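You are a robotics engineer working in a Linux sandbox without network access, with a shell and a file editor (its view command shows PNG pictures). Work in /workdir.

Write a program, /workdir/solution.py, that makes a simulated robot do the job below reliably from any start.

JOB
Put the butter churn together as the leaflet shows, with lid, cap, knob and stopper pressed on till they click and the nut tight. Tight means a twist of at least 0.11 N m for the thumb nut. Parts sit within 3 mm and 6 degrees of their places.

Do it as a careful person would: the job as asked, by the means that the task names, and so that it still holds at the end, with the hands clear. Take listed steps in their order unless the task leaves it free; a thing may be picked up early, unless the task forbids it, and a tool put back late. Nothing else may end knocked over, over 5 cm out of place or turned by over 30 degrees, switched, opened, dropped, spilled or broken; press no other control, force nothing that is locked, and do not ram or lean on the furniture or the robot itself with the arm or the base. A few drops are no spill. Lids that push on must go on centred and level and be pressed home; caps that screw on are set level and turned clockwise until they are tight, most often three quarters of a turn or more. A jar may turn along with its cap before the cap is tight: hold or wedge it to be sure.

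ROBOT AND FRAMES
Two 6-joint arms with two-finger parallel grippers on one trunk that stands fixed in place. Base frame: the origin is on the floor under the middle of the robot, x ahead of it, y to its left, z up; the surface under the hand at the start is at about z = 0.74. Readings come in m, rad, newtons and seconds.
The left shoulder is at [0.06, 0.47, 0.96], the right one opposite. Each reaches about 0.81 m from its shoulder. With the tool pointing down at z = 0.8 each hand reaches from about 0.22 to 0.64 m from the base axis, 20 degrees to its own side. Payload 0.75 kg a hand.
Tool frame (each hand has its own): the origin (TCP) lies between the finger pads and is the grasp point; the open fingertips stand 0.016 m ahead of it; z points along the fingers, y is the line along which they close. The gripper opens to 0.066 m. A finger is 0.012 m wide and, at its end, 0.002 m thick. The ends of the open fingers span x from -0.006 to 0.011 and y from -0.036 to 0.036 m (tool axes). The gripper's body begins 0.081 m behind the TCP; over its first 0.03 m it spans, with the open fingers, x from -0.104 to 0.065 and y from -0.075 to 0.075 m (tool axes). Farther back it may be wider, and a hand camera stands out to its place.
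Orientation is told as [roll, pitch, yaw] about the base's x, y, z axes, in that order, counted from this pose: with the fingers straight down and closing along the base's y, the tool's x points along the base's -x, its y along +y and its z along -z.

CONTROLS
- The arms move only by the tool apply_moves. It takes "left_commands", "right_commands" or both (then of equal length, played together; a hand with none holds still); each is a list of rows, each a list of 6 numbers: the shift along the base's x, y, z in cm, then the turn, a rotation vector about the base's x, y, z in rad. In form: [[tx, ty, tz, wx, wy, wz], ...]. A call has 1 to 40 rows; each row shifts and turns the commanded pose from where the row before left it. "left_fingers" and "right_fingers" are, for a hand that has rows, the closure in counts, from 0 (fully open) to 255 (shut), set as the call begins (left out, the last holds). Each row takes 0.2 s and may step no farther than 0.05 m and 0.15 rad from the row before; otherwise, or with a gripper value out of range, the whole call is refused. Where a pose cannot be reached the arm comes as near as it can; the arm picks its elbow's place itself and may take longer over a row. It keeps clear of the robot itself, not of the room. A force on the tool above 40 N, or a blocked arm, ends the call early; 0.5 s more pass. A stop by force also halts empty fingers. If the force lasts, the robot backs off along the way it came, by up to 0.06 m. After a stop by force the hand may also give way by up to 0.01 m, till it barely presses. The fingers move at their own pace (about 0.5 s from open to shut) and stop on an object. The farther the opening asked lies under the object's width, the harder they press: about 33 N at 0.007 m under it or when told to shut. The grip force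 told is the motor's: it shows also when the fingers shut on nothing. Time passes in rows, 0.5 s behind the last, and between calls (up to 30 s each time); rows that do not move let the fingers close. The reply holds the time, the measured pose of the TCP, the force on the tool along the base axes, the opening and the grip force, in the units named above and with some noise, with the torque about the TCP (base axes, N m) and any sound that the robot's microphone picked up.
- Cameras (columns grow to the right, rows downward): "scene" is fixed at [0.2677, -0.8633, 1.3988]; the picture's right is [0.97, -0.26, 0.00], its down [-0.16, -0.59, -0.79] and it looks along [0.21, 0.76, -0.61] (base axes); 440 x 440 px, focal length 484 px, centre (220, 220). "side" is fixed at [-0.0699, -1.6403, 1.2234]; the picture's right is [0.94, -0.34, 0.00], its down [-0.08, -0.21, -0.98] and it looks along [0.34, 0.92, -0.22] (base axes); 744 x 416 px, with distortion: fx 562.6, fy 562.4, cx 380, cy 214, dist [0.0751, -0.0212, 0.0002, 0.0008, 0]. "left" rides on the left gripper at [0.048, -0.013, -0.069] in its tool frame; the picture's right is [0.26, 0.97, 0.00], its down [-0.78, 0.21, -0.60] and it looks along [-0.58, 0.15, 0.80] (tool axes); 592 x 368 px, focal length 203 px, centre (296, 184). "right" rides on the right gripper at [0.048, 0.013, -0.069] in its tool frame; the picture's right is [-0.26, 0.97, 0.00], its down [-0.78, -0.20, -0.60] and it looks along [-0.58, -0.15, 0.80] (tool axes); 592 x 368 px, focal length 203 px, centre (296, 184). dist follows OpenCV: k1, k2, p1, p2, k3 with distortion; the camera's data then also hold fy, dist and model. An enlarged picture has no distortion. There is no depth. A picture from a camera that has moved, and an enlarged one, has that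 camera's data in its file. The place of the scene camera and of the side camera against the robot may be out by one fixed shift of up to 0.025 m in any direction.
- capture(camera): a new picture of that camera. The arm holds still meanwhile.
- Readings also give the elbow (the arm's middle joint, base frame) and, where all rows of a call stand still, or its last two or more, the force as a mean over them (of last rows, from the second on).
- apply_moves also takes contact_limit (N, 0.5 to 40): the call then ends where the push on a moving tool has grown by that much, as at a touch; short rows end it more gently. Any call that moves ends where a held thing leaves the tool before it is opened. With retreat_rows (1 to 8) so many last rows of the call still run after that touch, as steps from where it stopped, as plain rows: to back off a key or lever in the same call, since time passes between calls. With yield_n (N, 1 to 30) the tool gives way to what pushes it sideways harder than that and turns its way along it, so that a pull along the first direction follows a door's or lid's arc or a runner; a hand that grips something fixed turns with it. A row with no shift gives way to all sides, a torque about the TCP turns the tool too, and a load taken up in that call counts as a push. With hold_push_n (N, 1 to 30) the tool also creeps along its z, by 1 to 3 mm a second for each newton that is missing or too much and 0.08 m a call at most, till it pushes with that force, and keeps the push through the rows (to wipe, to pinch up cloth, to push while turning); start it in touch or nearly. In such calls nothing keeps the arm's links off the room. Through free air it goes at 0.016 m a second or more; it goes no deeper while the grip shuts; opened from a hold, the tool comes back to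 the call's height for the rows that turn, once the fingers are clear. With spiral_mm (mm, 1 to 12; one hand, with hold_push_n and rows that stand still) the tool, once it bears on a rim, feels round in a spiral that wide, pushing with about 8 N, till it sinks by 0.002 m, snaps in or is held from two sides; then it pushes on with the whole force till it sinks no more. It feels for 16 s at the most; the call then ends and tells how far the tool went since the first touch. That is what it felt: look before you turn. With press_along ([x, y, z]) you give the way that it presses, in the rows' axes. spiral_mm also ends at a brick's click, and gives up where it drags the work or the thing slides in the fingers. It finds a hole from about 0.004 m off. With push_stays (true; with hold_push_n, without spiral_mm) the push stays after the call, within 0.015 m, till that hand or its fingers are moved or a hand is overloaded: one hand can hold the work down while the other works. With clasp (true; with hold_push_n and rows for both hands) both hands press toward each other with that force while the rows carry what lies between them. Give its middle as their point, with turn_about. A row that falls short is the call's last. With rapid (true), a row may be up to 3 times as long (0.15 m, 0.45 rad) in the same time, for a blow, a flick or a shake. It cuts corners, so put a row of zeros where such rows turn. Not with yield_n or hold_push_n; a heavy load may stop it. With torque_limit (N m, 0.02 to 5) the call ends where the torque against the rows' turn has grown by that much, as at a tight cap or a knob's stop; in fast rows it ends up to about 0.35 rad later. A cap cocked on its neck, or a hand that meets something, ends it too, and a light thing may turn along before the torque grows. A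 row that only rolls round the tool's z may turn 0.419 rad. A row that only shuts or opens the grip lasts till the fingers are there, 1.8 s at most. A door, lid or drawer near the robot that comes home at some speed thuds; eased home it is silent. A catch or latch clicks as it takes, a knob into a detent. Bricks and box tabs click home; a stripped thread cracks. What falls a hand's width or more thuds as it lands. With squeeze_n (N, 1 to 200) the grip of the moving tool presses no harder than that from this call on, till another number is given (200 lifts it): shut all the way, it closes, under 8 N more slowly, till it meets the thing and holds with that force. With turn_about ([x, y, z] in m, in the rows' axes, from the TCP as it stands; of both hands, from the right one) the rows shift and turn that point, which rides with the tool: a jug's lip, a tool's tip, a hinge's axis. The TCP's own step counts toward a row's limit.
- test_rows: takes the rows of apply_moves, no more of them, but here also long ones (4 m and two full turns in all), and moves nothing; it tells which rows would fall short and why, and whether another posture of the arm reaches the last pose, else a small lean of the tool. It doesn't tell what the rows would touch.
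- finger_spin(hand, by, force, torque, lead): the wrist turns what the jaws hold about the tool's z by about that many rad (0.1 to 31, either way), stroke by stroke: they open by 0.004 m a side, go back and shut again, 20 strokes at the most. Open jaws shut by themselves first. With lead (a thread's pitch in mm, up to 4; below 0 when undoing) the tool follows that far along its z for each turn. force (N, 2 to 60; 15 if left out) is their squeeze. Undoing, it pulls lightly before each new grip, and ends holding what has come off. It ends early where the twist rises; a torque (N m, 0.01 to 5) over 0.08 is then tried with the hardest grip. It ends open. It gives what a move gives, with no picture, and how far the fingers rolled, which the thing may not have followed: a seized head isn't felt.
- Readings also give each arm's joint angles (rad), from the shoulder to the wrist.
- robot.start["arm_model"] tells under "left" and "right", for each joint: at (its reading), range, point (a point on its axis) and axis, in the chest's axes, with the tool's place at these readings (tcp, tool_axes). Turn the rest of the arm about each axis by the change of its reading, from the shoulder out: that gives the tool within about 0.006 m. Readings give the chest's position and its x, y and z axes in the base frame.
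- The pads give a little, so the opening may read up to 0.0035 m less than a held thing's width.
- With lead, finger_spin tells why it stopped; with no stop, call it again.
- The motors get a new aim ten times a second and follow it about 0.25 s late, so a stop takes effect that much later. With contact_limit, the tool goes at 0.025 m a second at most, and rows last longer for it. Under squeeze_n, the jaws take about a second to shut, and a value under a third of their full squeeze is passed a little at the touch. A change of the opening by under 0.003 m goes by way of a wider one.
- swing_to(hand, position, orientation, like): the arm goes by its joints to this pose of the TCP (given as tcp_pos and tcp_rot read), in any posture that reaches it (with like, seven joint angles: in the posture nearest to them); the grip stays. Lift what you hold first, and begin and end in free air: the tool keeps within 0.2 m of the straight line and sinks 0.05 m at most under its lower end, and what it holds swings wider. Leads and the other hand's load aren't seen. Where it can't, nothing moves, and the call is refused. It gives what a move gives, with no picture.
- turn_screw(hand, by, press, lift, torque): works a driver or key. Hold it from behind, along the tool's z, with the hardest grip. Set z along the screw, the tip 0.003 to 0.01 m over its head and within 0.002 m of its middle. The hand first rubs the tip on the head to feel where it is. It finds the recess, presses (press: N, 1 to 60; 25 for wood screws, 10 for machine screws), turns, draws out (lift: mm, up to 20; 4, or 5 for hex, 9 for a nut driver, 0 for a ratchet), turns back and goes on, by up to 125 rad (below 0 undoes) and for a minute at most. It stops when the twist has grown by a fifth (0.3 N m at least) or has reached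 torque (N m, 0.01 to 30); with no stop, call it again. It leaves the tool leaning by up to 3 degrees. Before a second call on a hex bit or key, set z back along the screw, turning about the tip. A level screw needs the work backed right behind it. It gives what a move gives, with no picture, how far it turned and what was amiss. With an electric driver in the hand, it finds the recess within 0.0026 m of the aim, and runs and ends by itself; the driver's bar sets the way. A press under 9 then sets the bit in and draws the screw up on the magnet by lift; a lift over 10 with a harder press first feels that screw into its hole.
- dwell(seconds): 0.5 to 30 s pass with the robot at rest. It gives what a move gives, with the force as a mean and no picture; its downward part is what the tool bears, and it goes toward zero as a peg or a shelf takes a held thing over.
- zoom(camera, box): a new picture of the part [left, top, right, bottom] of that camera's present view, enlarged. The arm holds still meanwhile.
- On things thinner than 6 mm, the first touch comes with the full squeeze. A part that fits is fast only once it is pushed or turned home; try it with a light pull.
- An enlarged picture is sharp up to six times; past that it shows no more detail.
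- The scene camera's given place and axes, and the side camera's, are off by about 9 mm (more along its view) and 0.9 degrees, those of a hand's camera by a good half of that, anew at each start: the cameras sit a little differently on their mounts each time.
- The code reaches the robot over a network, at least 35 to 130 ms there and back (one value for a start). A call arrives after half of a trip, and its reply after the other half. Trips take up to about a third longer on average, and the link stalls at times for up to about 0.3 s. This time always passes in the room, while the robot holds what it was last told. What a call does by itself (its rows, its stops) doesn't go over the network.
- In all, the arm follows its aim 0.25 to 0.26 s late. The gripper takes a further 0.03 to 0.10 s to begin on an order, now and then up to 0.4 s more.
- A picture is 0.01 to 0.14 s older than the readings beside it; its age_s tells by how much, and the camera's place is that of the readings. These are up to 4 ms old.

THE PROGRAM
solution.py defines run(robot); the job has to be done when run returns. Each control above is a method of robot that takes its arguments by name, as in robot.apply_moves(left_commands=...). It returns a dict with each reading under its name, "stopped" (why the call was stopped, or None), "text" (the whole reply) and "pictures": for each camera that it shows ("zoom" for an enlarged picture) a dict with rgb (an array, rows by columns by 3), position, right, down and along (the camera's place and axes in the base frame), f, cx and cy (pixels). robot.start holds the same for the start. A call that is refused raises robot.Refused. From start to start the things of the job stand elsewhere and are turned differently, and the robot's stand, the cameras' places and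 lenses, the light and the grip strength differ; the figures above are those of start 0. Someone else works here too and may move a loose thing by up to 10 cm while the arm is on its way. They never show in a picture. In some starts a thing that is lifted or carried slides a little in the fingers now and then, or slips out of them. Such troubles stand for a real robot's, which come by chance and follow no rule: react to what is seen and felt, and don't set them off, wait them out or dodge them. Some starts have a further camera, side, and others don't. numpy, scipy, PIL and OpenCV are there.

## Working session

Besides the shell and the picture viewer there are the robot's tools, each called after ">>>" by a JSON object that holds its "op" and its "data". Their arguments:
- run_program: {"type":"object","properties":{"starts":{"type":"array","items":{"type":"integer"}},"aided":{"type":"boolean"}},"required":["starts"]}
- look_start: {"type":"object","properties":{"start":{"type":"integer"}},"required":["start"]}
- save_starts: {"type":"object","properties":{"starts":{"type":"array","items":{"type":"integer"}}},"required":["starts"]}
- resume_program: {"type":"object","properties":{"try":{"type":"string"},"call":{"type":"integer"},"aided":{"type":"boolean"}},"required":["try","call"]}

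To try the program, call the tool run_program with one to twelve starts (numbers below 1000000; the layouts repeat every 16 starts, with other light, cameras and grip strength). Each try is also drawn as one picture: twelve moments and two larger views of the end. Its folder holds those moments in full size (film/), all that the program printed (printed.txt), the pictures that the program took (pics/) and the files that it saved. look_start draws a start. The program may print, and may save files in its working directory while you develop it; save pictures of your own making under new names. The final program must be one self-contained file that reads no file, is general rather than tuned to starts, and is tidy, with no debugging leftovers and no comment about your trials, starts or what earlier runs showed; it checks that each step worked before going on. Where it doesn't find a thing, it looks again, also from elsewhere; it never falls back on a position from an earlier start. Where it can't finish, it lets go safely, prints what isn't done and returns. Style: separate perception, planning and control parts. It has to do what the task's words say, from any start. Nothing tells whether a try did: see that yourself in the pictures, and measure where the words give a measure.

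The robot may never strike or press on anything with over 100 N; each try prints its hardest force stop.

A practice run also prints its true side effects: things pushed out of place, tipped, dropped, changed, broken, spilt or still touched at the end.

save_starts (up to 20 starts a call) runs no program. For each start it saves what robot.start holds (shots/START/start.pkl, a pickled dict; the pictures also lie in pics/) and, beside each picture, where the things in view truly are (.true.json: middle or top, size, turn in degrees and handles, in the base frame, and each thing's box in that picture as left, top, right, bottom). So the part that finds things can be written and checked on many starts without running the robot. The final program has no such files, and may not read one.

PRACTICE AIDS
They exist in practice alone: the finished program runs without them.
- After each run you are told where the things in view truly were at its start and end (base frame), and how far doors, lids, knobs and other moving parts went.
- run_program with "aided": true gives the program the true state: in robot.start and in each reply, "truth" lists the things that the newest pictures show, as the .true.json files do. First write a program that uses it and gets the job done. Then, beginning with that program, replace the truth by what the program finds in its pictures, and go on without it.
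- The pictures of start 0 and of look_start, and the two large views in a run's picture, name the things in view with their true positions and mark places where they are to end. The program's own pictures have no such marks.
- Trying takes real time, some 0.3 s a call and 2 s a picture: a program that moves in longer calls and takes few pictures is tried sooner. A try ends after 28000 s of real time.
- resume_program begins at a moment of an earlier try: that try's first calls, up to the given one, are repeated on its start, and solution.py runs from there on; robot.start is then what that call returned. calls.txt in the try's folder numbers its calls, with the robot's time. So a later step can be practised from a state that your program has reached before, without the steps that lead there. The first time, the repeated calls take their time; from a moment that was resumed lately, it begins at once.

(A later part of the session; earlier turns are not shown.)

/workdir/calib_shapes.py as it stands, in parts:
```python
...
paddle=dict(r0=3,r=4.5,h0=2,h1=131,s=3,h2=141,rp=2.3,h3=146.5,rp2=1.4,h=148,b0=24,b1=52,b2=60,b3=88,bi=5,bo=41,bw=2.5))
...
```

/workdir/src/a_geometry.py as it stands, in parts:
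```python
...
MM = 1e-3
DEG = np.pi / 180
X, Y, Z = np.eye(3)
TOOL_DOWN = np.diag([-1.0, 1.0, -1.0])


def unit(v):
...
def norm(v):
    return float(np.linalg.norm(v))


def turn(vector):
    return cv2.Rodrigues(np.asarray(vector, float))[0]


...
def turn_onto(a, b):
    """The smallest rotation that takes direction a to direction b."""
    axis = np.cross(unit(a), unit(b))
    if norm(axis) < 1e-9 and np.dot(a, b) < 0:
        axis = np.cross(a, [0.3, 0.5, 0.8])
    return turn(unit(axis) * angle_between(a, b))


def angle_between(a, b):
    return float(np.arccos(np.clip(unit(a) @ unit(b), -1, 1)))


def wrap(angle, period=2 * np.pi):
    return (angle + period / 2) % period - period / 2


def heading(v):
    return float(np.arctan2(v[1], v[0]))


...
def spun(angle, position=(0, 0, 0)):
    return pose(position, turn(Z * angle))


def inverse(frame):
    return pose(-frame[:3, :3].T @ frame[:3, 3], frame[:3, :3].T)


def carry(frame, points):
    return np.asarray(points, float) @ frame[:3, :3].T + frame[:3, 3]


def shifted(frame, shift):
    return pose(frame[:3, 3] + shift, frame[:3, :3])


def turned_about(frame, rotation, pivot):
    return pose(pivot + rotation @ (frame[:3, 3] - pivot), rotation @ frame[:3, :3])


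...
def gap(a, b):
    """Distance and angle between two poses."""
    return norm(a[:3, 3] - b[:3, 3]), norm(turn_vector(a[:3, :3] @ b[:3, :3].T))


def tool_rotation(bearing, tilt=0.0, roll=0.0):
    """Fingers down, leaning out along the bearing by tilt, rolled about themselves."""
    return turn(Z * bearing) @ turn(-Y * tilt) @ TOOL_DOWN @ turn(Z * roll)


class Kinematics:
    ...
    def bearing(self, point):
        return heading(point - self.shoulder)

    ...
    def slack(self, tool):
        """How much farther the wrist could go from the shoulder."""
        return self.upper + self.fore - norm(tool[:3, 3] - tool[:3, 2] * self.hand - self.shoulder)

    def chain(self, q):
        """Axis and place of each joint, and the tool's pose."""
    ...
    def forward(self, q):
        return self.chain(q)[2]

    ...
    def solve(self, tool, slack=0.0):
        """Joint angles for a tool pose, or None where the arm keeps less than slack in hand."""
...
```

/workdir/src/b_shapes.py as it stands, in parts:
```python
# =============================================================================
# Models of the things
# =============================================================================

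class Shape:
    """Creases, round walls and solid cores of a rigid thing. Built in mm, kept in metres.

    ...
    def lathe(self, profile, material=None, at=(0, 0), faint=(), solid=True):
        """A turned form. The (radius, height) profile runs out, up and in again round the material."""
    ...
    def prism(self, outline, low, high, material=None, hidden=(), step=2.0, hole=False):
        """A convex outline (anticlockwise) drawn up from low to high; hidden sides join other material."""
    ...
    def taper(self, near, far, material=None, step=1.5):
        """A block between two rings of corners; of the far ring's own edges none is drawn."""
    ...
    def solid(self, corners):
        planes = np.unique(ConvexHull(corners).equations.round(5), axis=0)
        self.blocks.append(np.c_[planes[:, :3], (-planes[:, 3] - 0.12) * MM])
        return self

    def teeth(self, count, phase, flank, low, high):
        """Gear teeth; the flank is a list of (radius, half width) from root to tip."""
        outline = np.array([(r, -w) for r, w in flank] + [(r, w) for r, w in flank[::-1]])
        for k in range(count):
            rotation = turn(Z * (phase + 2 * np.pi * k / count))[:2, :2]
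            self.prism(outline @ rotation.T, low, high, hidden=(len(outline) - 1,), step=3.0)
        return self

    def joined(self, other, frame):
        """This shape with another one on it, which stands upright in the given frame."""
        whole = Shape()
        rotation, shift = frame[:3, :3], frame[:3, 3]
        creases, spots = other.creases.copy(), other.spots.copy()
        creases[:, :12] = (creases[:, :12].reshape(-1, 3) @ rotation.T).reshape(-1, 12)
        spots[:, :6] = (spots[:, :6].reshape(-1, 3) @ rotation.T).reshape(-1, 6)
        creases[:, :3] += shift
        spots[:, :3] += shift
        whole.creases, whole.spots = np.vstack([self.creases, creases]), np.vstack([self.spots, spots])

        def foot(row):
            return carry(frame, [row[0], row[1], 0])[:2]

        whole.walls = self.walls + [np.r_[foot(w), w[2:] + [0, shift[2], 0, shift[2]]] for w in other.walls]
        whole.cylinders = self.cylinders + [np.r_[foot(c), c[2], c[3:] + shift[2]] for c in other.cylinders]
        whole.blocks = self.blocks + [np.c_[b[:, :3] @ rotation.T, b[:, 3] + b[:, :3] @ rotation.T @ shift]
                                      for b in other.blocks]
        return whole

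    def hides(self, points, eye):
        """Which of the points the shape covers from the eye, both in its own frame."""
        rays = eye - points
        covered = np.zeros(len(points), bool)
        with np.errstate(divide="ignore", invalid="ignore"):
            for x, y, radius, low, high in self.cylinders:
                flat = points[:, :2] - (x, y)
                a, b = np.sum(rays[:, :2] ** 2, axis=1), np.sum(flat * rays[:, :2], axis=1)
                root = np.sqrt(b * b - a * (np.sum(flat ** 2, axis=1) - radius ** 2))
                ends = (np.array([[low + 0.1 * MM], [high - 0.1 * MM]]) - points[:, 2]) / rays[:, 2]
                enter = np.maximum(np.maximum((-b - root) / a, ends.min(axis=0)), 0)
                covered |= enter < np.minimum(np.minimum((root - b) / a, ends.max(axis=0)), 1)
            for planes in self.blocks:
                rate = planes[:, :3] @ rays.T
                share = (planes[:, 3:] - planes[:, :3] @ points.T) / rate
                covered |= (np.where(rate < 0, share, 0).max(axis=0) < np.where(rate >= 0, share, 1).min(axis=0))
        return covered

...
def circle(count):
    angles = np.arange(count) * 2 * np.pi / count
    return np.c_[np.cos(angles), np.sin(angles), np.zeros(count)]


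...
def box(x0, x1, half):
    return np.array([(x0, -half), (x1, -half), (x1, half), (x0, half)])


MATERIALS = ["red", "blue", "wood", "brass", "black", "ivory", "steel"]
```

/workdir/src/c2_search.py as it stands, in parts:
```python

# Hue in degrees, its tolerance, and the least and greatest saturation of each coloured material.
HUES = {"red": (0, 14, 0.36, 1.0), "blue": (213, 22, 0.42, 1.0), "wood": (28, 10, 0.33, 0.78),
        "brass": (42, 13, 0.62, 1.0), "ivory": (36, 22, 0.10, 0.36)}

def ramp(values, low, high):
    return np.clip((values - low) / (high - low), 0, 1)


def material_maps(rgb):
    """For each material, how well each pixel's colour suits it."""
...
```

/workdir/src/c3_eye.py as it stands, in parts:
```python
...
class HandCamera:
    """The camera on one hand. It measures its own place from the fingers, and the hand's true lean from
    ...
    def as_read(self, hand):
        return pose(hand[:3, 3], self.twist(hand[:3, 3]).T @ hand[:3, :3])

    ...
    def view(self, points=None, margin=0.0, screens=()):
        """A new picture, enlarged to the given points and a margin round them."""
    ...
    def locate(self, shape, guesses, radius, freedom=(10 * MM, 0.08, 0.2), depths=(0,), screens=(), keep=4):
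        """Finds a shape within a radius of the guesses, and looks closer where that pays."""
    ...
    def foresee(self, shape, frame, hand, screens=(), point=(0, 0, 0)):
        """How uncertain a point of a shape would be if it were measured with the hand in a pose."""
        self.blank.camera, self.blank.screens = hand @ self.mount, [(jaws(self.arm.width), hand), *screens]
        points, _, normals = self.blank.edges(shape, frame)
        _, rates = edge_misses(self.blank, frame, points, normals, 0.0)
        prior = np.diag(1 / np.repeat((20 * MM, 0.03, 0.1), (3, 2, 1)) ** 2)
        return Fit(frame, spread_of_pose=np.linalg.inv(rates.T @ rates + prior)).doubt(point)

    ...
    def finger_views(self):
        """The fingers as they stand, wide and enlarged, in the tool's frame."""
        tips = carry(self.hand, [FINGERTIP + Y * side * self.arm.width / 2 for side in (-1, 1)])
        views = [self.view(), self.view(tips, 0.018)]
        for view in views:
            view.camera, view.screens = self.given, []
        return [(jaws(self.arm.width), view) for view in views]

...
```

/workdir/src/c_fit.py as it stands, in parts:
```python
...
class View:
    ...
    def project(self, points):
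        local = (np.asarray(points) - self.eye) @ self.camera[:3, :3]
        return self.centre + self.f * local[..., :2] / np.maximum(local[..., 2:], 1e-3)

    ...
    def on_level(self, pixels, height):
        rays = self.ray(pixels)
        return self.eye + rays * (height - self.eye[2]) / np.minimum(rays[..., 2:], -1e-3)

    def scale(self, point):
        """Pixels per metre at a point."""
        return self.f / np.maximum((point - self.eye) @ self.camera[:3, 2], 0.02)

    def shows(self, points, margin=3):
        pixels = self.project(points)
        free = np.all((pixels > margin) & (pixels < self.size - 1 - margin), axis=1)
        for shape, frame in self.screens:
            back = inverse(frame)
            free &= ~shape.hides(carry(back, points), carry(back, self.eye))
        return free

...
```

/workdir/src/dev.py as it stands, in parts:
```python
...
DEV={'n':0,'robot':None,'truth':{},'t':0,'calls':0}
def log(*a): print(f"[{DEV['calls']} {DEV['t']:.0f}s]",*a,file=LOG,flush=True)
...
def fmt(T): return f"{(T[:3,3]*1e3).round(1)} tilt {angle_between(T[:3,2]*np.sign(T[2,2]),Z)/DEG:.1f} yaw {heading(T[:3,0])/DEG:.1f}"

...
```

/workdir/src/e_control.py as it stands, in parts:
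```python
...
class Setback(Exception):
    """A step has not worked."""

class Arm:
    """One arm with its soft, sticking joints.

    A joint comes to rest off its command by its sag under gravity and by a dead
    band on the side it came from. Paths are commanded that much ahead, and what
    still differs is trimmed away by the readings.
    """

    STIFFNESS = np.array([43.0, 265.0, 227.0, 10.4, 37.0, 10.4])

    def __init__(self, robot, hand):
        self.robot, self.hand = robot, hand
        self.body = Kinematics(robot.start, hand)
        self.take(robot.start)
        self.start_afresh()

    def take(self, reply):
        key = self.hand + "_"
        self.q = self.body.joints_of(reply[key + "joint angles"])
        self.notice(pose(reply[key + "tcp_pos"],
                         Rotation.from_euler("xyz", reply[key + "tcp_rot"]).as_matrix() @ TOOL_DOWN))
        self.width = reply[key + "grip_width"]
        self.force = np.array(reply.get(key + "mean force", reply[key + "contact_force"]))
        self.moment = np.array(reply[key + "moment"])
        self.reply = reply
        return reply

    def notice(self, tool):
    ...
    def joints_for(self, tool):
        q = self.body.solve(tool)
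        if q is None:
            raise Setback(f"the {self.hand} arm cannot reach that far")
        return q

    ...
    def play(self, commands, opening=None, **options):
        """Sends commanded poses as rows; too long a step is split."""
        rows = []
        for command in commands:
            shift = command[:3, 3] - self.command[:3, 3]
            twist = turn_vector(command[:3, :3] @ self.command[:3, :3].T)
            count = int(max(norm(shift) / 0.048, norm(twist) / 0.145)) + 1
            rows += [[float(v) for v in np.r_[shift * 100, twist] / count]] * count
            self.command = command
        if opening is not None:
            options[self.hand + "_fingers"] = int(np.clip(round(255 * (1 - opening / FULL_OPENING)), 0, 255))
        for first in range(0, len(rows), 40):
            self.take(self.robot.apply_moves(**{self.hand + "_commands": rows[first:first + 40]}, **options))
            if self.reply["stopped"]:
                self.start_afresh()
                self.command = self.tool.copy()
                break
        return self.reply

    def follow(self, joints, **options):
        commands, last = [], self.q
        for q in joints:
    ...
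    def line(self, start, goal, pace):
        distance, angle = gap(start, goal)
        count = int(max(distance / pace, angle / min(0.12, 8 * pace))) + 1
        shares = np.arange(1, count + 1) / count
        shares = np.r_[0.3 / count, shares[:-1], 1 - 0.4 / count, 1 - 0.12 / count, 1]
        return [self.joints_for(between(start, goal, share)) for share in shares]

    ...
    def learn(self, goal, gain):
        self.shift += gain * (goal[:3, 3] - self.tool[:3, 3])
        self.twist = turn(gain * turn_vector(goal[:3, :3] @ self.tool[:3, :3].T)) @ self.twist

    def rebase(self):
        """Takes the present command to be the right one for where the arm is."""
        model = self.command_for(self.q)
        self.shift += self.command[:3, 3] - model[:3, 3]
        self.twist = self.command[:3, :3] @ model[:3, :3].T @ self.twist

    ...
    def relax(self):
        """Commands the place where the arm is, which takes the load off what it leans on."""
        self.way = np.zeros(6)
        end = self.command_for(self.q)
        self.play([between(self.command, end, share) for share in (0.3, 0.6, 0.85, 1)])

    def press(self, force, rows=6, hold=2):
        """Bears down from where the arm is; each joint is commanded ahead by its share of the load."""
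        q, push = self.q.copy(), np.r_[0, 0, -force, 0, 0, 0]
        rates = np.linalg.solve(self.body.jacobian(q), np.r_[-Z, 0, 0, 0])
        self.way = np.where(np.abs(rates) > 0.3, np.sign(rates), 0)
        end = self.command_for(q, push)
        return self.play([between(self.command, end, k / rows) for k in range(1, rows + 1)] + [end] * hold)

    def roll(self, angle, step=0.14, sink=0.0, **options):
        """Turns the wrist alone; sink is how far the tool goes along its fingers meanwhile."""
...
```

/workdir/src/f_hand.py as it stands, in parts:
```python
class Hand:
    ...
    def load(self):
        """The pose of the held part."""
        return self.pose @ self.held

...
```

```bash
cd /workdir; cp -r src src_old; cat > src/b2_parts.py <<'E'
FULL_OPENING = 0.066
FINGERTIP = np.array([3.0, 0, 16.0]) * MM
TABLE, BOARD = 0.74, 0.748

# Distances in mm: the lid's post and filler from its middle, the crank's pin from the wheel's.
POST, FILLER, CRANK = 38.0, -34.0, 50.7
GEAR_TEETH, WHEEL_TEETH = 12, 26


def finger_ring(z, opening, side):
    """Corners of a finger's section, in mm."""
    back = 16 - z
    near, far, inner, outer = 8 + 0.198 * back, -1.94 - 0.358 * back, 0.101 * back - 0.1, 1.63 + 0.446 * back
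    return [(x, side * (opening / MM / 2 + y), z)
            for x, y in ((near, inner), (near, outer), (far, outer), (far, inner))]


def jaws(opening):
    """The two fingers in the tool's frame."""
    shape = Shape()
    for side in (-1, 1):
        shape.taper(finger_ring(16, opening, side), finger_ring(-22, opening, side), "black")
        shape.solid(finger_ring(-21, opening, side) + finger_ring(-42, opening, side))
        shape.solid([(x, side * (opening / MM / 2 + y), z) for y in (6.2, 31) for x, z in
                     ((-24, -41), (20, -39), (26.5, -45), (28, -52), (24, -58), (20, -80), (-25, -80))])
    return shape


def jar_shape():
    shape = Shape().lathe([(55.5, 1), (55.5, 130), (51.6, 130)], solid=False)
    shape.lathe([(54.1, 0), (42.2, 0)], solid=False)
    return shape.lathe([(11.1, 7.3), (11.1, 23.3), (8.3, 23.3), (5.2, 20.1), (5.2, 8)], "ivory", faint=(4,))


def shaft_end_shape(step):
    """The square and the pin at the top of the paddle."""
    shape = Shape().prism(box(-3.2, 3.2, 3.2), 129.8, 139.3, step=step)
    return shape.lathe([(2.6, 139.3), (2.6, 145.6), (1.7, 147.8), (0, 147.8)])


def paddle_shape():
    shape = shaft_end_shape(1.5).lathe([(0, 0), (3.5, 0), (5, 2), (5, 129.8), (2.5, 129.8)], "steel", faint=(2, 4))
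    for k, (low, high) in enumerate([(23.7, 50.7), (57.9, 84.7)] * 2):
        shape.prism(box(6, 41, 2.75) @ turn(Z * k * np.pi / 2)[:2, :2].T, low, high, "wood", step=3.5)
    return shape


def lid_shape():
    shape = Shape().lathe([(48.5, 0), (51, 8.2), (58, 8.2), (58, 14.2), (12, 14.2)], "red", faint=(4,))
    shape.lathe([(11.5, 15.2), (5.3, 15.2), (5.3, 5)], "brass", faint=(2,))
    shape.lathe([(13.9, 14.2), (13.9, 25.8), (10, 25.8), (10, 5)], "red", at=(FILLER, 0), faint=(3,))
    shape.lathe([(11, 14.2), (11, 16.2), (5, 16.2)], "red", at=(POST, 0), faint=(2,))
    return shape.lathe([(5, 16.2), (5, 47.3), (4, 47.3), (4, 55.5), (3, 57.6), (0, 57.6)], "steel", at=(POST, 0))


def gear_shape():
    shape = Shape().lathe([(0, 0), (9.33, 0), (9.33, 9.5), (5.5, 9.5)], "brass", faint=(3,))
    shape.teeth(GEAR_TEETH, 15 * DEG, [(9.33, 1.3), (12, 1.1), (13.8, 0.4)], 0.1, 9.4)
    return shape.prism(box(-3.55, 3.55, 3.55), 0, 9.5, hole=True)


def wheel_shape():
    shape = Shape().lathe([(0, 0), (23.5, 0), (23.5, 9.6), (11, 9.6), (11, 30.2), (5.35, 30.2), (5.35, 9)],
                          "ivory", faint=(6,))
    shape.teeth(WHEEL_TEETH, 0.0, [(23.5, 1.3), (26, 1.25), (28, 0.35)], 0.2, 9.4)
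    shape.prism(box(9, 58.1, 7), 25.6, 29.6, "ivory", hidden=(3,))
    return shape.lathe([(3.4, 29.6), (3.4, 45.1), (2.3, 46.1), (0, 46.1)], "steel", at=(CRANK, 0))


def turned_shape(material, *profile, faint=()):
    return Shape().lathe(profile, material, faint=faint)


class Part:
    """A loose thing: its looks, its bulk as cylinders (x, y, radius, low, high), and how it is held.

    mark is the height and the radius of its most telling patch, which is of the given material.
    The fingertips close on the grip point, along the part's y turned by one of the turns.
    period is the turn after which it looks the same, 0 for a round thing; lies is its tilt once it has fallen over.
    """

    def __init__(self, name, shape, bulk, material, mark, grip, width, turns=None, period=0.0, lies=None):
        self.name, self.shape, self.material, self.period, self.lies = name, shape, material, period, lies
        self.bulk, self.mark, self.grip = (np.array(values) * MM for values in (bulk, mark, grip))
        self.width = width * MM
        self.turns = np.array(range(0, 360, 15) if turns is None else turns) * DEG
        self.hull = np.vstack([circle(12 if r < 0.02 else 24) * r + (x, y, z) for x, y, r, low, high in self.bulk
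                               for z in np.linspace(low, high, 2 + int((high - low) / 0.03))])
        self.height = self.hull[:, 2].max()
        self.middle = np.array([0, 0, self.height / 2])
        self.size = float(np.ptp(self.hull, axis=0).max())

    def lowest(self, frame):
        return carry(frame, self.hull)[:, 2].min()


JAR = Part("jar", jar_shape(), [(0, 0, 56, 0, 130)], "ivory", (18, 11), (0, 53.7, 108), 4)
PADDLE = Part("paddle", paddle_shape(), [(0, 0, 6, 0, 148), (0, 0, 41, 23, 83)], "wood", (54, 22), (0, 0, 121), 10,
              period=np.pi, lies=112)
LID = Part("lid", lid_shape(), [(0, 0, 58, 0, 15), (POST, 0, 5, 15, 58), (FILLER, 0, 14, 15, 26)], "red", (14, 50),
           (POST, 0, 32), 10, turns=(90, 270), period=2 * np.pi)
GEAR = Part("gear", gear_shape(), [(0, 0, 14, 0, 9.5)], "brass", (6, 12), (0, 0, 2.5), 27,
            turns=range(0, 360, 30), period=np.pi / 2)
CAP = Part("cap", turned_shape("black", (0, 0), (8, 0), (8, 11), (6, 13), (0, 13)),
           [(0, 0, 8, 0, 13)], "black", (7, 8), (0, 0, 3.5), 16, lies=90)
WHEEL = Part("wheel", wheel_shape(), [(0, 0, 28, 0, 9.5), (0, 0, 11, 9, 30), (22, 0, 7, 25, 30), (36, 0, 7, 25, 30),
                                      (CRANK, 0, 8, 25, 30), (CRANK, 0, 3.4, 30, 46)], "ivory", (12, 26),
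             (0, 0, 15), 22, turns=(0, 180), period=2 * np.pi)
NUT = Part("nut", turned_shape("steel", (0, 0), (12.5, 0), (13.5, 1), (13.5, 11), (12.5, 12), (4.35, 12), (4.35, 2),
                               faint=(6,)), [(0, 0, 13.5, 0, 12)], "steel", (7, 13), (0, 0, 4), 26)
KNOB = Part("knob", turned_shape("wood", (0, 0), (9.5, 0), (9.5, 30), (7.5, 32), (0, 32)),
            [(0, 0, 9.5, 0, 32)], "wood", (16, 12), (0, 0, 14), 19, lies=90)
STOPPER = Part("stopper", turned_shape("blue", (0, 0), (8, 0), (9.8, 4), (9.8, 10), (13, 10), (13, 19.9), (11, 22),
                                       (0, 22), faint=(2,)),
               [(0, 0, 10, 0, 10), (0, 0, 13, 10, 22)], "blue", (14, 13), (0, 0, 12.5), 26, lies=70)
PARTS = [JAR, PADDLE, LID, GEAR, CAP, WHEEL, NUT, KNOB, STOPPER]
SHAFT_END = shaft_end_shape(0.7)

# Where each part's origin belongs: on which other part, and where in that one's frame (mm).
SEATS = {PADDLE: (JAR, (0, 0, 8)), LID: (JAR, (0, 0, 122)), GEAR: (LID, (0, 0, 15.5)), CAP: (LID, (0, 0, 26.1)),
         WHEEL: (LID, (POST, 0, 16.2)), NUT: (LID, (POST, 0, 47.5)), KNOB: (WHEEL, (CRANK, 0, 29.6)),
         STOPPER: (LID, (FILLER, 0, 15.8))}
THREAD_START = 54.4 * MM


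def seat_of(part, spin=0.0):
    return spun(spin, np.array(SEATS[part][1]) * MM)


E
python3 - <<'E'
s=open('/workdir/src/b_shapes.py').read()
i=s.index("    def joined("); j=s.index("    def hides(")
s=s[:i]+s[j:]
s=s.replace('\n\nMATERIALS = ["red", "blue", "wood", "brass", "black", "ivory", "steel"]\n','\n')
s=s.replace('''# =============================================================================

class Shape:''','''# =============================================================================

MATERIALS = ["red", "blue", "green", "wood", "brass", "black", "ivory", "steel"]


class Shape:''')
open('/workdir/src/b_shapes.py','w').write(s.rstrip()+"\n\n\n")
s=open('/workdir/src/c2_search.py').read()
s=s.replace('''"wood": (28, 10, 0.33, 0.78),
        "brass"''','''"green": (138, 35, 0.22, 1.0),
        "wood": (28, 10, 0.33, 0.78), "brass"''')
s=s.rstrip()+'''


class Survey:
    """A view spread out on a level, in which the patches that may be parts are picked out."""

    STEP = 2 * MM

    def __init__(self, view, middle, radius):
        offsets = np.arange(-radius, radius, self.STEP)
        self.view = view
        self.points = np.dstack([*np.meshgrid(middle[0] + offsets, middle[1] + offsets),
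                                 np.full((len(offsets),) * 2, middle[2])])
        self.free = view.shows(self.points.reshape(-1, 3)).reshape(self.points.shape[:2])
        smooth = cv2.GaussianBlur(view.rgb, (0, 0), max(0.4, 0.3 * view.scale(middle) * self.STEP))
        rgb = cv2.remap(smooth, view.project(self.points).astype(np.float32), None, cv2.INTER_LINEAR,
                        borderMode=cv2.BORDER_REPLICATE)
        self.materials = dict(zip(MATERIALS, material_maps(rgb)))
        tones, ground = (np.log(image + 20.0) for image in (rgb, cv2.medianBlur(rgb, 35)))
        self.contrast = ramp(np.abs(tones - ground).max(axis=2), 0.04, 0.2)

    def patches(self, part):
        """The places where the part's mark may be, as (strength, point), likeliest first."""
        suits = self.materials[part.material]
        if part.material in ("ivory", "steel"):
            suits = (0.3 + 0.7 * np.maximum(suits, 0.6 * self.materials["steel"])) * self.contrast
        suits = suits * ndimage.binary_erosion(self.free, iterations=2)
        inner, outer = (cv2.GaussianBlur(suits.astype(np.float32), (0, 0), share * part.mark[1] / self.STEP,
                                         borderType=cv2.BORDER_CONSTANT) for share in (0.6, 1.3))
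        strength = inner - outer
        peaks = (strength > 0.07) & (strength == ndimage.maximum_filter(strength, int(3 * part.mark[1] / self.STEP)))
        level = self.points[0, 0, 2] + part.mark[0] - 0.01
        return sorted(((float(value), self.view.on_level(self.view.project(point), level))
                       for value, point in zip(strength[peaks], self.points[peaks])), key=lambda patch: -patch[0])

    def share(self, material, points):
        """How much of the ground at the points is of a material."""
        cells = np.round((np.asarray(points)[:, :2] - self.points[0, 0, :2]) / self.STEP).astype(int)
        columns, rows = np.clip(cells, 0, len(self.free) - 1).T
        free = self.free[rows, columns]
        return float(self.materials[material][rows, columns][free].mean()) if free.any() else 0.0


def standing_poses(part, point):
    """The part upright, turned every way, with its mark at a point."""
    return [spun(angle, point - Z * part.mark[0]) for angle in np.arange(0, part.period or DEG, 10 * DEG)]


def leaning_poses(part, frame, angles, count=6):
    """The part tipped about its mark by these angles (degrees) in all directions."""
    pivot = carry(frame, Z * part.mark[0])
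    return [turned_about(frame, turn(way * angle * DEG), pivot) for angle in angles for way in circle(count)]


def fallen_poses(part, point):
    """The part on its side, with its mark over a point that was found for it standing."""
    spins = np.arange(0, part.period or DEG, 45 * DEG)
    poses = [frame for spin in spins
             for frame in leaning_poses(part, spun(spin, point - Z * part.mark[0]), [part.lies], 24)]
    return [shifted(frame, Z * (point[2] - part.mark[0] - part.lowest(frame))) for frame in poses]
'''
open('/workdir/src/c2_search.py','w').write(s)
E
python3 -c "
import pickle
print([[round(pickle.load(open(f'/workdir/shots/{i}/start.pkl','rb'))[h+'_tcp_pos'][k],2) for h in ('left','right') for k in (0,1,2)] for i in range(16)])"
```

```text
[[0.35, 0.05, 0.99, 0.33, -0.25, 1.11], [0.35, 0.05, 0.99, 0.33, -0.26, 1.11], [0.35, 0.03, 1.03, 0.43, -0.4, 1.05], [0.33, 0.13, 0.99, 0.3, -0.74, 1.03], [0.35, 0.07, 0.99, 0.39, -0.34, 1.06], [0.29, 0.02, 1.05, 0.39, -0.29, 1.04], [0.34, 0.1, 1.02, 0.36, -0.22, 1.07], [0.33, 0.13, 1.03, 0.32, -0.15, 1.02], [0.34, 0.1, 1.02, 0.35, -0.23, 1.08], [0.3, 0.19, 1.12, 0.34, -0.11, 1.05], [0.34, 0.1, 1.04, 0.45, -0.31, 1.02], [0.35, 0.02, 0.99, 0.4, -0.37, 1.07], [0.34, 0.09, 0.99, 0.34, -0.24, 1.07], [0.34, 0.1, 1.04, 0.31, -0.17, 1.1], [0.34, 0.11, 0.99, 0.33, -0.11, 0.99], [0.33, 0.14, 1.05, 0.31, -0.17, 1.05]]
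```

```bash
cd /workdir; cat > src/d_plan.py <<'E'


# =============================================================================
# Planning
# =============================================================================

def lattice(low, high, step):
    """Points on the faces of a box given in mm."""
    axes = [np.linspace(a, b, 2 + int((b - a) / step)) for a, b in zip(low, high)]
    points = np.array(list(itertools.product(*axes)))
    return points[np.any((points == low) | (points == high), axis=1)] * MM


HAND_BODY = np.vstack([lattice((-22, -75, -111), (22, 75, -81), 24), lattice((38, -22, -105), (76, 22, -60), 24),
                       lattice((-104, -22, -140), (-20, 22, -95), 24), lattice((-30, -35, -225), (30, 35, -111), 36)])


def finger_points(opening):
    rings = np.array([finger_ring(z, opening, side) for side in (-1, 1)
                      for z in (16, 10, 3, -5, -14, -24, -36, -48, -62)])
    return np.vstack([rings, (rings + np.roll(rings, 1, axis=1)) / 2]).reshape(-1, 3) * MM


class Room:
    """Where the parts are believed to be, and how much space is left round them.

    The hands keep off the robot's stand and off all that lies behind the farthest part, where the leaflet leans.
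    """

    STAND_FRONT, STAND_TOP, BACK_SLOPE = 0.17, 0.85, 0.45

    def __init__(self):
        self.places, self.last_seen, self.built = {}, {}, []
        self.back = 0.6

    def update(self, part, frame):
        """Notes a part's place; the parts of the churn move together."""
        if part in self.built:
            change = frame @ inverse(self.places[part])
            for other in self.built:
                self.places[other] = change @ self.places[other]
        self.places[part] = frame
        self.back = max(self.back, carry(frame, part.hull)[:, 0].max() + 0.035)

    def lose(self, part, point):
        self.places.pop(part, None)
        self.last_seen[part] = np.array(point)

    def neighbours(self, part, point, distance):
        return [other for other, frame in self.places.items()
                if other is not part and norm((frame[:3, 3] - point)[:2]) < distance + other.size / 2]

    def top_of_churn(self):
        return max(carry(self.places[part], part.hull)[:, 2].max() for part in self.built)

    def clearance(self, points, without=()):
        """The least distance from the points to anything but the table."""
        least = min(np.min(np.maximum(points[:, 0] - self.STAND_FRONT, points[:, 2] - self.STAND_TOP)),
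                    np.min(self.back + self.BACK_SLOPE * (points[:, 2] - TABLE) - points[:, 0]))
        for part, frame in self.places.items():
            local = (points - frame[:3, 3]) @ frame[:3, :3]
            local = local[np.abs(local - part.middle).max(axis=1) < part.size + 0.06][:, None]
            if len(local) and part not in without:
                out = np.linalg.norm(local[..., :2] - part.bulk[:, :2], axis=2) - part.bulk[:, 2]
                up = np.maximum(part.bulk[:, 3] - local[..., 2], local[..., 2] - part.bulk[:, 4])
                least = min(least, np.min(np.hypot(np.maximum(out, 0), np.maximum(up, 0))
                                          + np.minimum(np.maximum(out, up), 0)))
        return float(least)

    def hand_clearance(self, hand, opening, without=()):
        """The space round the fingers, and that round the hand's body less what it needs beyond them."""
        body = carry(hand, HAND_BODY)
        return min(self.clearance(carry(hand, finger_points(opening)), without),
                   self.clearance(body) - 0.006, body[:, 2].min() - BOARD - 0.012)

    def free_spot(self, part, spots, wanted):
        """The first of the spots on the table with the wanted space round the part, or else the roomiest."""
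        def space(spot):
            return min(wanted, self.clearance(part.hull + (*spot, TABLE), [part], ) if self.places else wanted)

        return max(spots, key=space)


def grip_pose(part, spin, lean):
    """The tool's pose in a part's frame, with the fingers leaning about the line on which they close.

    The nut is held on the axis of the wrist, all else in the middle of the fingertips.
    """
    rotation = turn(Z * spin) @ turn(Y * lean) @ TOOL_DOWN
    point = part.grip + Z * 4 * MM * abs(np.sin(lean))
    if part is JAR:
        point = turn(Z * spin) @ point
    return pose(point - rotation @ (FINGERTIP * Z if part is NUT and lean == 0 else FINGERTIP), rotation)


def standoff(part, grip, space):
    """The pose back along the fingers at which their tips leave that much space before the part."""
    return grip @ pose(-Z * (FINGERTIP[2] - carry(inverse(grip), part.hull)[:, 2].min() + space))


def meshing_turns(gear_turn):
    """Turns of the wheel on the lid at which its teeth mesh, with the crank over the lid and off the filler."""
    pitch = 2 * np.pi / WHEEL_TEETH
    tooth = wrap(gear_turn + np.pi / GEAR_TEETH, 2 * np.pi / GEAR_TEETH)
    turns = pitch / 2 - tooth * GEAR_TEETH / WHEEL_TEETH + pitch * np.arange(WHEEL_TEETH)
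    return [np.pi + angle for angle in turns if 38 * DEG < abs(wrap(angle)) < 66 * DEG]


def route(body, room, start, goal, points, partner, floor, without=(), margin=0.03):
    """Joint angles along a way between two tool poses, or None if there is no clear one.

    The points that ride with the tool keep off the room, off the other hand's points and above the floor.
    """
    first, last = body.solve(start), body.solve(goal)
    partner = cKDTree(partner)

    def space(q):
        _, places, tool = body.chain(q)
        riding = carry(tool, points)
        forearm = places[2] + np.linspace(0, 1, 7)[:, None] * (places[3] - places[2])
        return min(room.clearance(riding, without), room.clearance(forearm, without) - 0.035,
                   partner.query(riding, distance_upper_bound=0.05)[0].min() - 0.01)

    def height(q):
        return carry(body.forward(q), points)[:, 2].min() - floor + margin

    def steps(a, b):
        ends = [body.forward(q) for q in (a, b)]
        distance, angle = gap(*ends)
        elbow_step = 0.04 if min(map(body.slack, ends)) < 0.045 else 0.1
        count = int(max(distance / 0.02, angle / 0.1, np.abs(a - b).max() / 0.1, abs(a[2] - b[2]) / elbow_step)) + 1
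        return [a + (b - a) * k / count for k in range(1, count + 1)]

    def raised(tool, level, reach):
        place = body.shoulder + turn(Z * body.bearing(tool[:3, 3])) @ X * min(reach, body.reach(tool[:3, 3]))
        return body.solve(pose([*place[:2], max(level, tool[2, 3])], tool[:3, :3]), 0.02)

    def length(way):
        return sum(gap(body.forward(a), body.forward(b))[0] + 0.02 for a, b in zip(way, way[1:]))

    def lack_at(q):
        """Near its ends a way may be as tight as they are."""
        at = body.forward(q)[:3, 3]
        return max(min(margin, *(left[k] - 0.003 + 0.3 * norm((at - end)[:2]) for end, left in ends)) - measure(q)
                   for k, measure in enumerate((space, height)))

    ends = [(body.forward(q)[:3, 3], (space(q), height(q))) for q in (first, last)]
    ways = [[first, last]]
    for level, reach in itertools.product(np.arange(0.80, 1.16, 0.04), (1.0, 0.56, 0.5, 0.42, 0.33, 0.25)):
        a, b = raised(start, level, reach), raised(goal, level, reach)
        ways += [[first, *vias, last] for vias in ([a], [b], [a, b]) if all(q is not None for q in vias)]
    best, best_lack = None, 0.6 * margin
    for way in sorted(ways, key=length):
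        joints, lack = [q for a, b in zip(way, way[1:]) for q in steps(a, b)], 0.0
        for q in joints:
            lack = max(lack, lack_at(q))
            if lack >= best_lack:
                break
        if lack < best_lack:
            best, best_lack = joints, lack
        if lack <= 0:
            break
    if best_lack > 0: log('route lacks', round(best_lack, 4))  #dev
    return best
E
python3 - <<'E'
s=open('/workdir/src/d_plan.py').read()
s=s.replace('''        def space(spot):
            return min(wanted, self.clearance(part.hull + (*spot, TABLE), [part], ) if self.places else wanted)

        return max(spots, key=space)''','''        def space(spot):
            hulls = [carry(frame, other.hull) for other, frame in self.places.items() if other is not part]
            return min([wanted] + [np.linalg.norm(hull[:, :2] - spot, axis=1).min() for hull in hulls])

        return max(spots, key=space)''').replace("with the wanted space round the part, or else","that has the wanted radius free for the part, or else")
open('/workdir/src/d_plan.py','w').write(s)
s=open('/workdir/src/e_control.py').read()
s=s.replace('''class Arm:
''','''class Link:
    """The robot's controls. A refusal becomes a setback, and the clicks that are heard are counted."""

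    def __init__(self, robot):
        self.robot, self.start, self.clicks = robot, robot.start, 0

    def __getattr__(self, control):
        def call(**arguments):
            try:
                reply = getattr(self.robot, control)(**arguments)
            except self.robot.Refused as refusal:
                raise Setback(f"{control} was refused: {refusal}") from refusal
            self.clicks += any(sound in str(reply.get("heard")) for sound in ("snap", "click"))
            return reply

        return call


class Arm:
''',1)
s=s.replace('''        """Sends commanded poses as rows; too long a step is split."""''','''        """Sends commanded poses as rows, splitting too long a step; tells whether a torque limit ended them."""''')
s=s.replace('''                self.command = self.tool.copy()
                break
        return self.reply
''','''                self.command = self.tool.copy()
                if "torque" not in self.reply["stopped"]:
                    raise Setback(self.reply["stopped"])
                return True
        return False
''')
s=s.replace('''        self.force = np.array(reply.get(key + "mean force", reply[key + "contact_force"]))
        self.moment = np.array(reply[key + "moment"])
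        self.reply = reply
        return reply
''','''        self.twisting = -float(np.dot(reply[key + "moment"], self.tool[:3, 2]))
        self.force = np.array(reply.get(key + "mean force", reply[key + "contact_force"]))  #dev
        self.reply = reply
''')
s=s.replace('''        self.take(robot.start)''','''        self.take(robot.start)''')
open('/workdir/src/e_control.py','w').write(s)
E
cat > src/f_hand.py <<'E'


class Hand:
    """An arm with its camera and what it holds: looking, picking up, lining up and setting down."""

    def __init__(self, robot, name, room):
        self.name, self.room = name, room
        self.arm = Arm(robot, name)
        self.body = self.arm.body
        self.camera = HandCamera(robot, self.arm)
        self.side = np.sign(self.body.shoulder[1])
        self.part, self.held, self.partner = None, None, None

    @property
    def pose(self):
        return self.camera.hand

    @property
    def load(self):
        """The pose of the held part."""
        return self.pose @ self.held

    # ---- moving ----

    def joints(self, hand, slack=0.02):
        return self.body.solve(self.camera.as_read(hand), slack)

    def can_reach(self, *hands, slack=0.015):
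        return all(self.joints(hand, slack) is not None for hand in hands)

    def move(self, *hands, pace=0.008):
        self.arm.move(*map(self.camera.as_read, hands), pace=pace)

    def ease_in(self, hand, onward=-Z):
        self.arm.ease_in(self.camera.as_read(hand), onward)

    def bulk(self, opening=0.0):
        points = [HAND_BODY, finger_points(max(self.arm.width, opening))[::2]]
        return np.vstack(points + ([carry(self.held, self.part.hull)] if self.part else []))

    def travel(self, hand, without=(), opening=None):
        """Goes to a pose by a clear way. The glass is carried low, all else above the small parts."""
        goal = self.camera.as_read(hand)
        self.arm.joints_for(goal)
        joints = route(self.body, self.room, self.arm.tool, goal, self.bulk(opening or 0.0),
                       carry(self.partner.pose, self.partner.bulk()), BOARD + (0.02 if self.part is JAR else 0.055),
                       without)
        if joints is None:
            raise Setback(f"the {self.name} hand has no clear way")
        before = joints[-2] if len(joints) > 1 else self.arm.q
        ending = [before + share * (joints[-1] - before) for share in (0.6, 0.88, 1)]
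        self.arm.follow([(2 * self.arm.q + joints[0]) / 3] + joints[:-1] + ending, opening=opening)
        self.arm.learn(goal, 0.25)

    def park(self):
        rest = pose((0.3, 0.47 * self.side, 1.04), tool_rotation(0))
        if gap(rest, self.pose)[0] > 0.03:
            self.travel(rest)

    def back_off(self, distance):
        """Draws the fingers back the way they point, as far as the arm allows."""
        for share in (1.0, 0.6, 0.3):
            goal = self.pose @ pose(-Z * distance * share) if self.part is None else shifted(self.pose, Z * distance * share)
            if self.can_reach(goal, slack=0.0):
                return self.move(goal)

    def steer(self, goal, tolerance, onward=-Z, tries=5):
        """Eases onto the pose that goal measures anew each time, till the fingertips are within tolerance (mm)."""
        for attempt in range(tries + 1):
            hand = goal()
            miss = np.abs(carry(inverse(hand) @ self.pose, FINGERTIP) - FINGERTIP) / MM / tolerance
            log('  miss', (carry(inverse(hand) @ self.pose, FINGERTIP) - FINGERTIP) / MM, round(gap(hand, self.pose)[1] / DEG, 1))  #dev
            if miss.max() < 1 + 0.15 * attempt and gap(hand, self.pose)[1] < (1.2 + 0.3 * attempt) * DEG:
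                return
            if attempt < tries:
                self.ease_in(hand, onward)
        if miss.max() > 2.5:
            raise Setback(f"the {self.name} hand does not come to its place")

    def best_of(self, hands, opening, lift=0.03, without=(), roll=0.0):
        """The number of the pose that suits the arm best and leaves the hand room."""
        costs = []
        for hand in hands:
            q = self.joints(hand)
            space = -1 if q is None else self.room.hand_clearance(hand, opening, without)
            costs.append(0.3 * abs(q[5] - roll) + abs(q[3]) + 0.5 * abs(q[4] - 1.4) + 200 * max(0.0, 0.008 - space)
                         if space > 0 and self.can_reach(shifted(hand, Z * lift)) else np.inf)
        if min(costs) == np.inf:
            raise Setback(f"the {self.name} hand has no room there")
        return int(np.argmin(costs))

    # ---- looking ----

    def calibrate(self):
        sights = []
        for opening in (0.016, 0.04, FULL_OPENING):
            self.arm.grip(opening)
            sights = self.camera.finger_views() + sights
        return self.camera.calibrate(sights)

    def screens(self, part, point, hand=None, distance=0.06):
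        """What may hide a part at a point: the parts near it and the one in the hand."""
        screens = [(other.shape, self.room.places[other]) for other in self.room.neighbours(part, point, distance)]
        if self.part and self.part is not part:
            screens.append((self.part.shape, (self.pose if hand is None else hand) @ self.held))
        return screens

    def doubt_from(self, hand, part, point):
        """How uncertain a point of a part would be, measured with the hand in a pose."""
        frame = self.room.places[part]
        if not self.can_reach(hand, slack=0.02):
            return np.inf
        return self.camera.foresee(part.shape, frame, hand, self.screens(part, frame[:3, 3], hand), point)

    def viewpoint(self, part, point, hand):
        """A pose beside the given one from which a point of a part is measured well."""
        shifts = [way * offset for offset in (0.0, 0.03, 0.05) for way in circle(12 if offset else 1)]
        return shifted(hand, min(shifts, key=lambda shift: self.doubt_from(shifted(hand, shift), part, point)
                                 + 0.004 * norm(shift)))

    def measure(self, part, guesses, radius, depth=3 * MM, freedom=(10 * MM, 0.08, 0.2)):
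        """Fits a part that is within the radius of one of the guesses."""
        depths = np.linspace(-depth, depth, 1 + 2 * int(np.ceil(depth / (6 * MM))))
        fit = self.camera.locate(part.shape, guesses, radius, freedom, depths, self.screens(part, guesses[0][:3, 3]))
        if not part.period:
            fit.frame[:3, :3] = turn_onto(guesses[0][:3, 2], fit.frame[:3, 2]) @ guesses[0][:3, :3]
        return fit

    def identify(self, part, guesses, radius, depth):
        """Fits a part near the guesses, also where it leans on an edge or has fallen over."""
        freedom = (20 * MM, 0.2, 0.3)
        best = self.measure(part, guesses, radius, depth, freedom)
        if best.merit < SURE and part not in (JAR, LID):
            frame = best.frame if best.merit > 0.2 else guesses[0]
            point = carry(frame, Z * part.mark[0])
            upright = spun(heading(frame[:3, 0]), point - Z * part.mark[0])
            stances = [leaning_poses(part, upright, (14, 28))]
            if part.lies:
                stances.append(fallen_poses(part, point + Z * (part.mark[0] + part.lowest(frame) - point[2])))
            for poses in stances:
                fit = self.measure(part, poses, radius if part.size > 0.1 else min(radius, 0.02), 0.0, freedom)
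                if fit.merit > best.merit + 0.04:
                    best = fit
        return best

    def accept(self, part, fit, least=FOUND):
        """Takes a fit for the part's place, and an upright part as a plumb line."""
        log('sight', part.name, f'{fit.score:.2f} {fit.colour:.2f} n{fit.count}', fmt(fit.frame), f'v{DEV["n"]}')  #dev
        if fit.merit < least:
            raise Missing(part)
        if fit.score > 0.5 and angle_between(fit.frame[:3, 2], Z) < 7 * DEG:
            self.camera.level(fit, 1.0 if part.size > 0.05 else 0.5)
        self.room.update(part, fit.frame)
        return fit.frame

    def sight(self, part, radius):
        """Measures a part that is within the radius of where the room has it."""
        frame, roughly = self.room.places[part], radius > 0.01
        return self.accept(part, self.measure(part, spun_poses(part, frame) if roughly else [frame], radius,
                                              12 * MM if roughly else 3 * MM))

    def track(self, part):
        """Follows a part that has hardly moved, even where little of it shows."""
        frame = self.room.places[part]
        fit = self.camera.track(part.shape, frame, self.screens(part, frame[:3, 3]))
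        log('track', part.name, f'{fit.score:.2f} {fit.colour:.2f} n{fit.count}', fmt(fit.frame), f'v{DEV["n"]}')  #dev
        if fit.score < 0.4 or fit.count < 25:
            raise Setback(f"the {part.name} has shifted")
        self.room.update(part, fit.frame)
        return fit.frame

    # ---- picking up ----

    @staticmethod
    def opening_for(part):
        return max(part.width + 0.022, 0.036)

    def grips(self, part, frame):
        """The ways to take a part, as (cost, grip), cheapest first."""
        found = []
        for spin, lean in itertools.product(part.turns, np.arange(-8, 9) * 10 * DEG):
            grip = grip_pose(part, spin, lean)
            hand = frame @ grip
            slant = angle_between(hand[:3, 2], -Z)
            q = self.joints(hand) if slant < 1.0 else None
            if q is not None and self.can_reach(shifted(hand, Z * 0.03)):
                cost = 2 * abs(lean) + 0.5 * (lean != 0) + 0.5 * slant + 0.12 * abs(q[5]) + 0.3 * abs(q[3])
                found.append((cost + 3 * abs(hand[2, 1]) + 35 * max(0.0, 0.045 - self.body.slack(hand)), grip))
        return sorted(found, key=lambda option: option[0])

    def best_grip(self, part, ground=None):
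        """The cheapest grip with room for the hand, and its cost. With the ground given, board edges count too."""
        frame, opening = self.room.places[part], self.opening_for(part)
        best = (np.inf, None)
        for cost, grip in self.grips(part, frame):
            if cost > best[0]:
                break
            way_in = [frame @ grip, frame @ grip @ pose(-Z * 0.025), frame @ standoff(part, grip, 0.028)]
            space = min(self.room.hand_clearance(hand, opening, [part]) for hand in way_in)
            tips = carry(way_in[0], [FINGERTIP + (x, side * (part.width + share * (opening - part.width)) / 2, 0)
                                     for x in (-0.006, 0.006) for side in (-1, 1) for share in (0.4, 0.8, 1.3)])
            over = tips[:, 2].min() - part.lowest(frame)
            cost += 60 * max(0.0, 0.016 - space) + 300 * max(0.0, 0.001 - over)
            if ground and over < BOARD - TABLE + 0.002:
                round_it = carry(frame, part.middle) + circle(16) * (part.size / 2 + 0.004)
                cost += 6 * ground.share("green", tips) * (ground.share("green", round_it) < 0.6)
            if space > 0.003 and cost < best[0] and self.can_reach(way_in[-1]):
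                best = (cost, grip)
        return best

    def grip_for(self, part, ground=None):
        grip = self.best_grip(part, ground)[1]
        if grip is None:
            raise Setback(f"the {self.name} hand cannot take the {part.name}")
        return grip

    def pick(self, part):
        places, grip = self.room.places, self.grip_for(part)
        above = next(hand for hand in (places[part] @ standoff(part, grip, space) for space in (0.07, 0.05, 0.028))
                     if self.can_reach(hand))
        self.travel(above, opening=FULL_OPENING)
        self.accept(part, self.identify(part, spun_poses(part, places[part]), 0.04, 12 * MM))
        for other in self.room.neighbours(part, places[part][:3, 3], 0.11):
            fit = self.measure(other, spun_poses(other, places[other]), 0.035, 6 * MM)
            if fit.merit > SURE:
                self.room.update(other, fit.frame)
        foot = np.r_[places[part][:2, 3], part.lowest(places[part]) + 0.004]
        grip = self.grip_for(part, Survey(self.camera.view([foot], 0.05, [(part.shape, places[part])]), foot, 0.06))
        near = standoff(part, grip, 0.008)
        self.travel(places[part] @ near, opening=self.opening_for(part))
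        self.sight(part, 0.012)
        self.move(places[part] @ near, places[part] @ grip @ pose(-Z * 0.001))
        self.steer(lambda: self.sight(part, 0.005) @ grip, np.array([1.0, 1.5, 1.3]) * (3 if part is JAR else 1),
                   self.pose[:3, 2])
        self.part, self.held = part, inverse(self.pose) @ places.pop(part)
        self.arm.grip(part.width + 0.008, 2)
        self.arm.grip(0.0, 5)
        log('  gripped', self.arm.width, self.arm.reply[self.name + '_grip_force'], fmt(self.held))  #dev
        self.move(shifted(self.pose, Z * 0.025), pace=0.005)
        self.check_load()

    # ---- holding ----

    def holds(self):
        return self.part is not None and self.arm.width > 0.35 * self.part.width

    def lean(self):
        """The angle between the fingers and the held part's axis."""
        return angle_between(self.held[:3, 2], -Z)

    def check_load(self):
        """Measures how the part sits in the fingers; gives how far its foot has moved in them."""
        part, before = self.part, self.held
        if not self.holds():
            raise Setback(f"the {part.name} is not in the hand")
        fit = self.measure(part, [self.load], 0.006, freedom=(5 * MM, 0.1, 0.1))
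        if fit.merit < 0.45:
            swung = [turned_about(self.load, turn(self.pose[:3, 1] * angle * DEG), carry(self.pose, FINGERTIP))
                     for angle in (0, -8, 8, -16, 16, -26, 26, -38, 38)]
            fit = max(fit, self.measure(part, swung, 0.015, 10 * MM), key=lambda f: f.merit)
        log('  load', f'{fit.score:.2f} {fit.colour:.2f}', fmt(inverse(fit.hand) @ fit.frame), self.arm.width, f'v{DEV["n"]}')  #dev
        if fit.merit < 0.25:
            raise Setback(f"the {part.name} cannot be made out in the hand")
        self.held = inverse(fit.hand) @ fit.frame
        return gap(before, self.held)[0]

    # ---- setting down ----

    def hand_for(self, frame):
        """The hand's pose that puts the held part in a frame; a round part keeps its present turn."""
        if not self.part.period:
            frame = pose(frame[:3, 3], turn_onto(self.load[:3, 2], frame[:3, 2]) @ self.load[:3, :3])
        return frame @ inverse(self.held)

    def placing(self, frames, lift=0.03, without=(), roll=0.0):
        """Of the frames the part may be put in, the one that suits the arm best."""
        return frames[self.best_of([frame @ inverse(self.held) for frame in frames], self.part.width + 0.012,
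                                   lift, without, roll)]

    def line_up(self, aim, tolerance=0.8):
        """Brings the held part to the frame that aim measures, and makes sure that it has not slid meanwhile."""
        for _ in range(3):
            self.steer(lambda: self.hand_for(aim()), np.array([tolerance, tolerance, 2.0]))
            if self.check_load() < tolerance * MM:
                break
        self.arm.rebase()

    def lower(self, frame, step=0.008):
        """Takes the held part straight down to a frame; gives the height at which something holds it up."""
        while True:
            height = self.load[2, 3] - frame[2, 3]
            down = min(height + 0.002, step)
            self.move(self.hand_for(shifted(frame, Z * (height - down))), pace=0.002)
            left = self.load[2, 3] - frame[2, 3]
            log('  lower', round(down * 1e3, 1), (self.load[:3, 3] - frame[:3, 3]) * 1e3, self.arm.force)  #dev
            if left < 0.0003 or height - left < 0.25 * down:
                return left

    def press_home(self, clicks, forces):
        """Bears down harder and harder till more than so many clicks have been heard."""
        for force in forces:
            if self.arm.robot.clicks > clicks:
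                break
            self.arm.press(force)
            log('  press', force, self.arm.force, self.pose[:3, 3] * 1e3)  #dev
        self.arm.relax()

    def let_go(self, space=0.02):
        part, held = self.part, self.held
        self.arm.relax()
        self.room.places[part], self.part = self.load, None
        self.arm.grip(part.width + 0.010)
        self.back_off(gap(inverse(held), standoff(part, inverse(held), space))[0])

    def set_down(self, spot):
        part = self.part
        frame = self.placing([spun(angle, (*spot, TABLE)) for angle in ALL_ROUND])
        self.travel(shifted(frame, Z * 0.025) @ inverse(self.held))
        self.check_load()
        self.arm.rebase()
        self.move(self.hand_for(shifted(frame, Z * 0.008)), pace=0.004)
        self.lower(shifted(frame, -Z * 0.016), 0.005)
        self.let_go()
        self.sight(part, 0.015)

    def regain(self):
        """After a setback: notes what has been lost, lets go of anything fixed and draws back."""
        self.arm.relax()
        if self.part and not self.holds():
            self.room.lose(self.part, self.load[:3, 3])
            self.part = None
        if self.part is None and self.arm.width < 0.036:
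            self.arm.grip(self.arm.width + 0.012)
        if self.pose[2, 3] < 1.0:
            self.back_off(0.05)
E
python3 - <<'E'
s=open('/workdir/src/c2_search.py').read()
s=s.replace('''def leaning_poses(''','''def spun_poses(part, frame):
    """The part turned a little either way."""
    return [frame @ spun(k * 2.5 * DEG) for k in ((0, -1, 1, -2, 2, -3, 3) if part.period else (0,))]


def leaning_poses(''')
s=s.replace('''# Hue in degrees,''','''# The merit from which a fit counts as the part, and that from which no other stance or place is tried.
FOUND, SURE = 0.27, 0.55

# Hue in degrees,''')
open('/workdir/src/c2_search.py','w').write(s)
s=open('/workdir/src/e_control.py').read()
s=s.replace('''class Link:''','''class Missing(Setback):
    """A part is not where it was."""

    def __init__(self, part):
        super().__init__(f"the {part.name} is not where it was")
        self.part = part


class Link:''')
open('/workdir/src/e_control.py','w').write(s)
s=open('/workdir/src/a_geometry.py').read()
s=s.replace("TOOL_DOWN = np.diag([-1.0, 1.0, -1.0])\n","TOOL_DOWN = np.diag([-1.0, 1.0, -1.0])\nALL_ROUND = np.arange(0, 360, 15) * DEG\n")
open('/workdir/src/a_geometry.py','w').write(s)
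s=open('/workdir/src/b2_parts.py').read()
s=s.replace("np.array(range(0, 360, 15) if turns is None else turns) * DEG","ALL_ROUND if turns is None else np.array(turns) * DEG")
open('/workdir/src/b2_parts.py','w').write(s)
E
```

```text
(no output)
```

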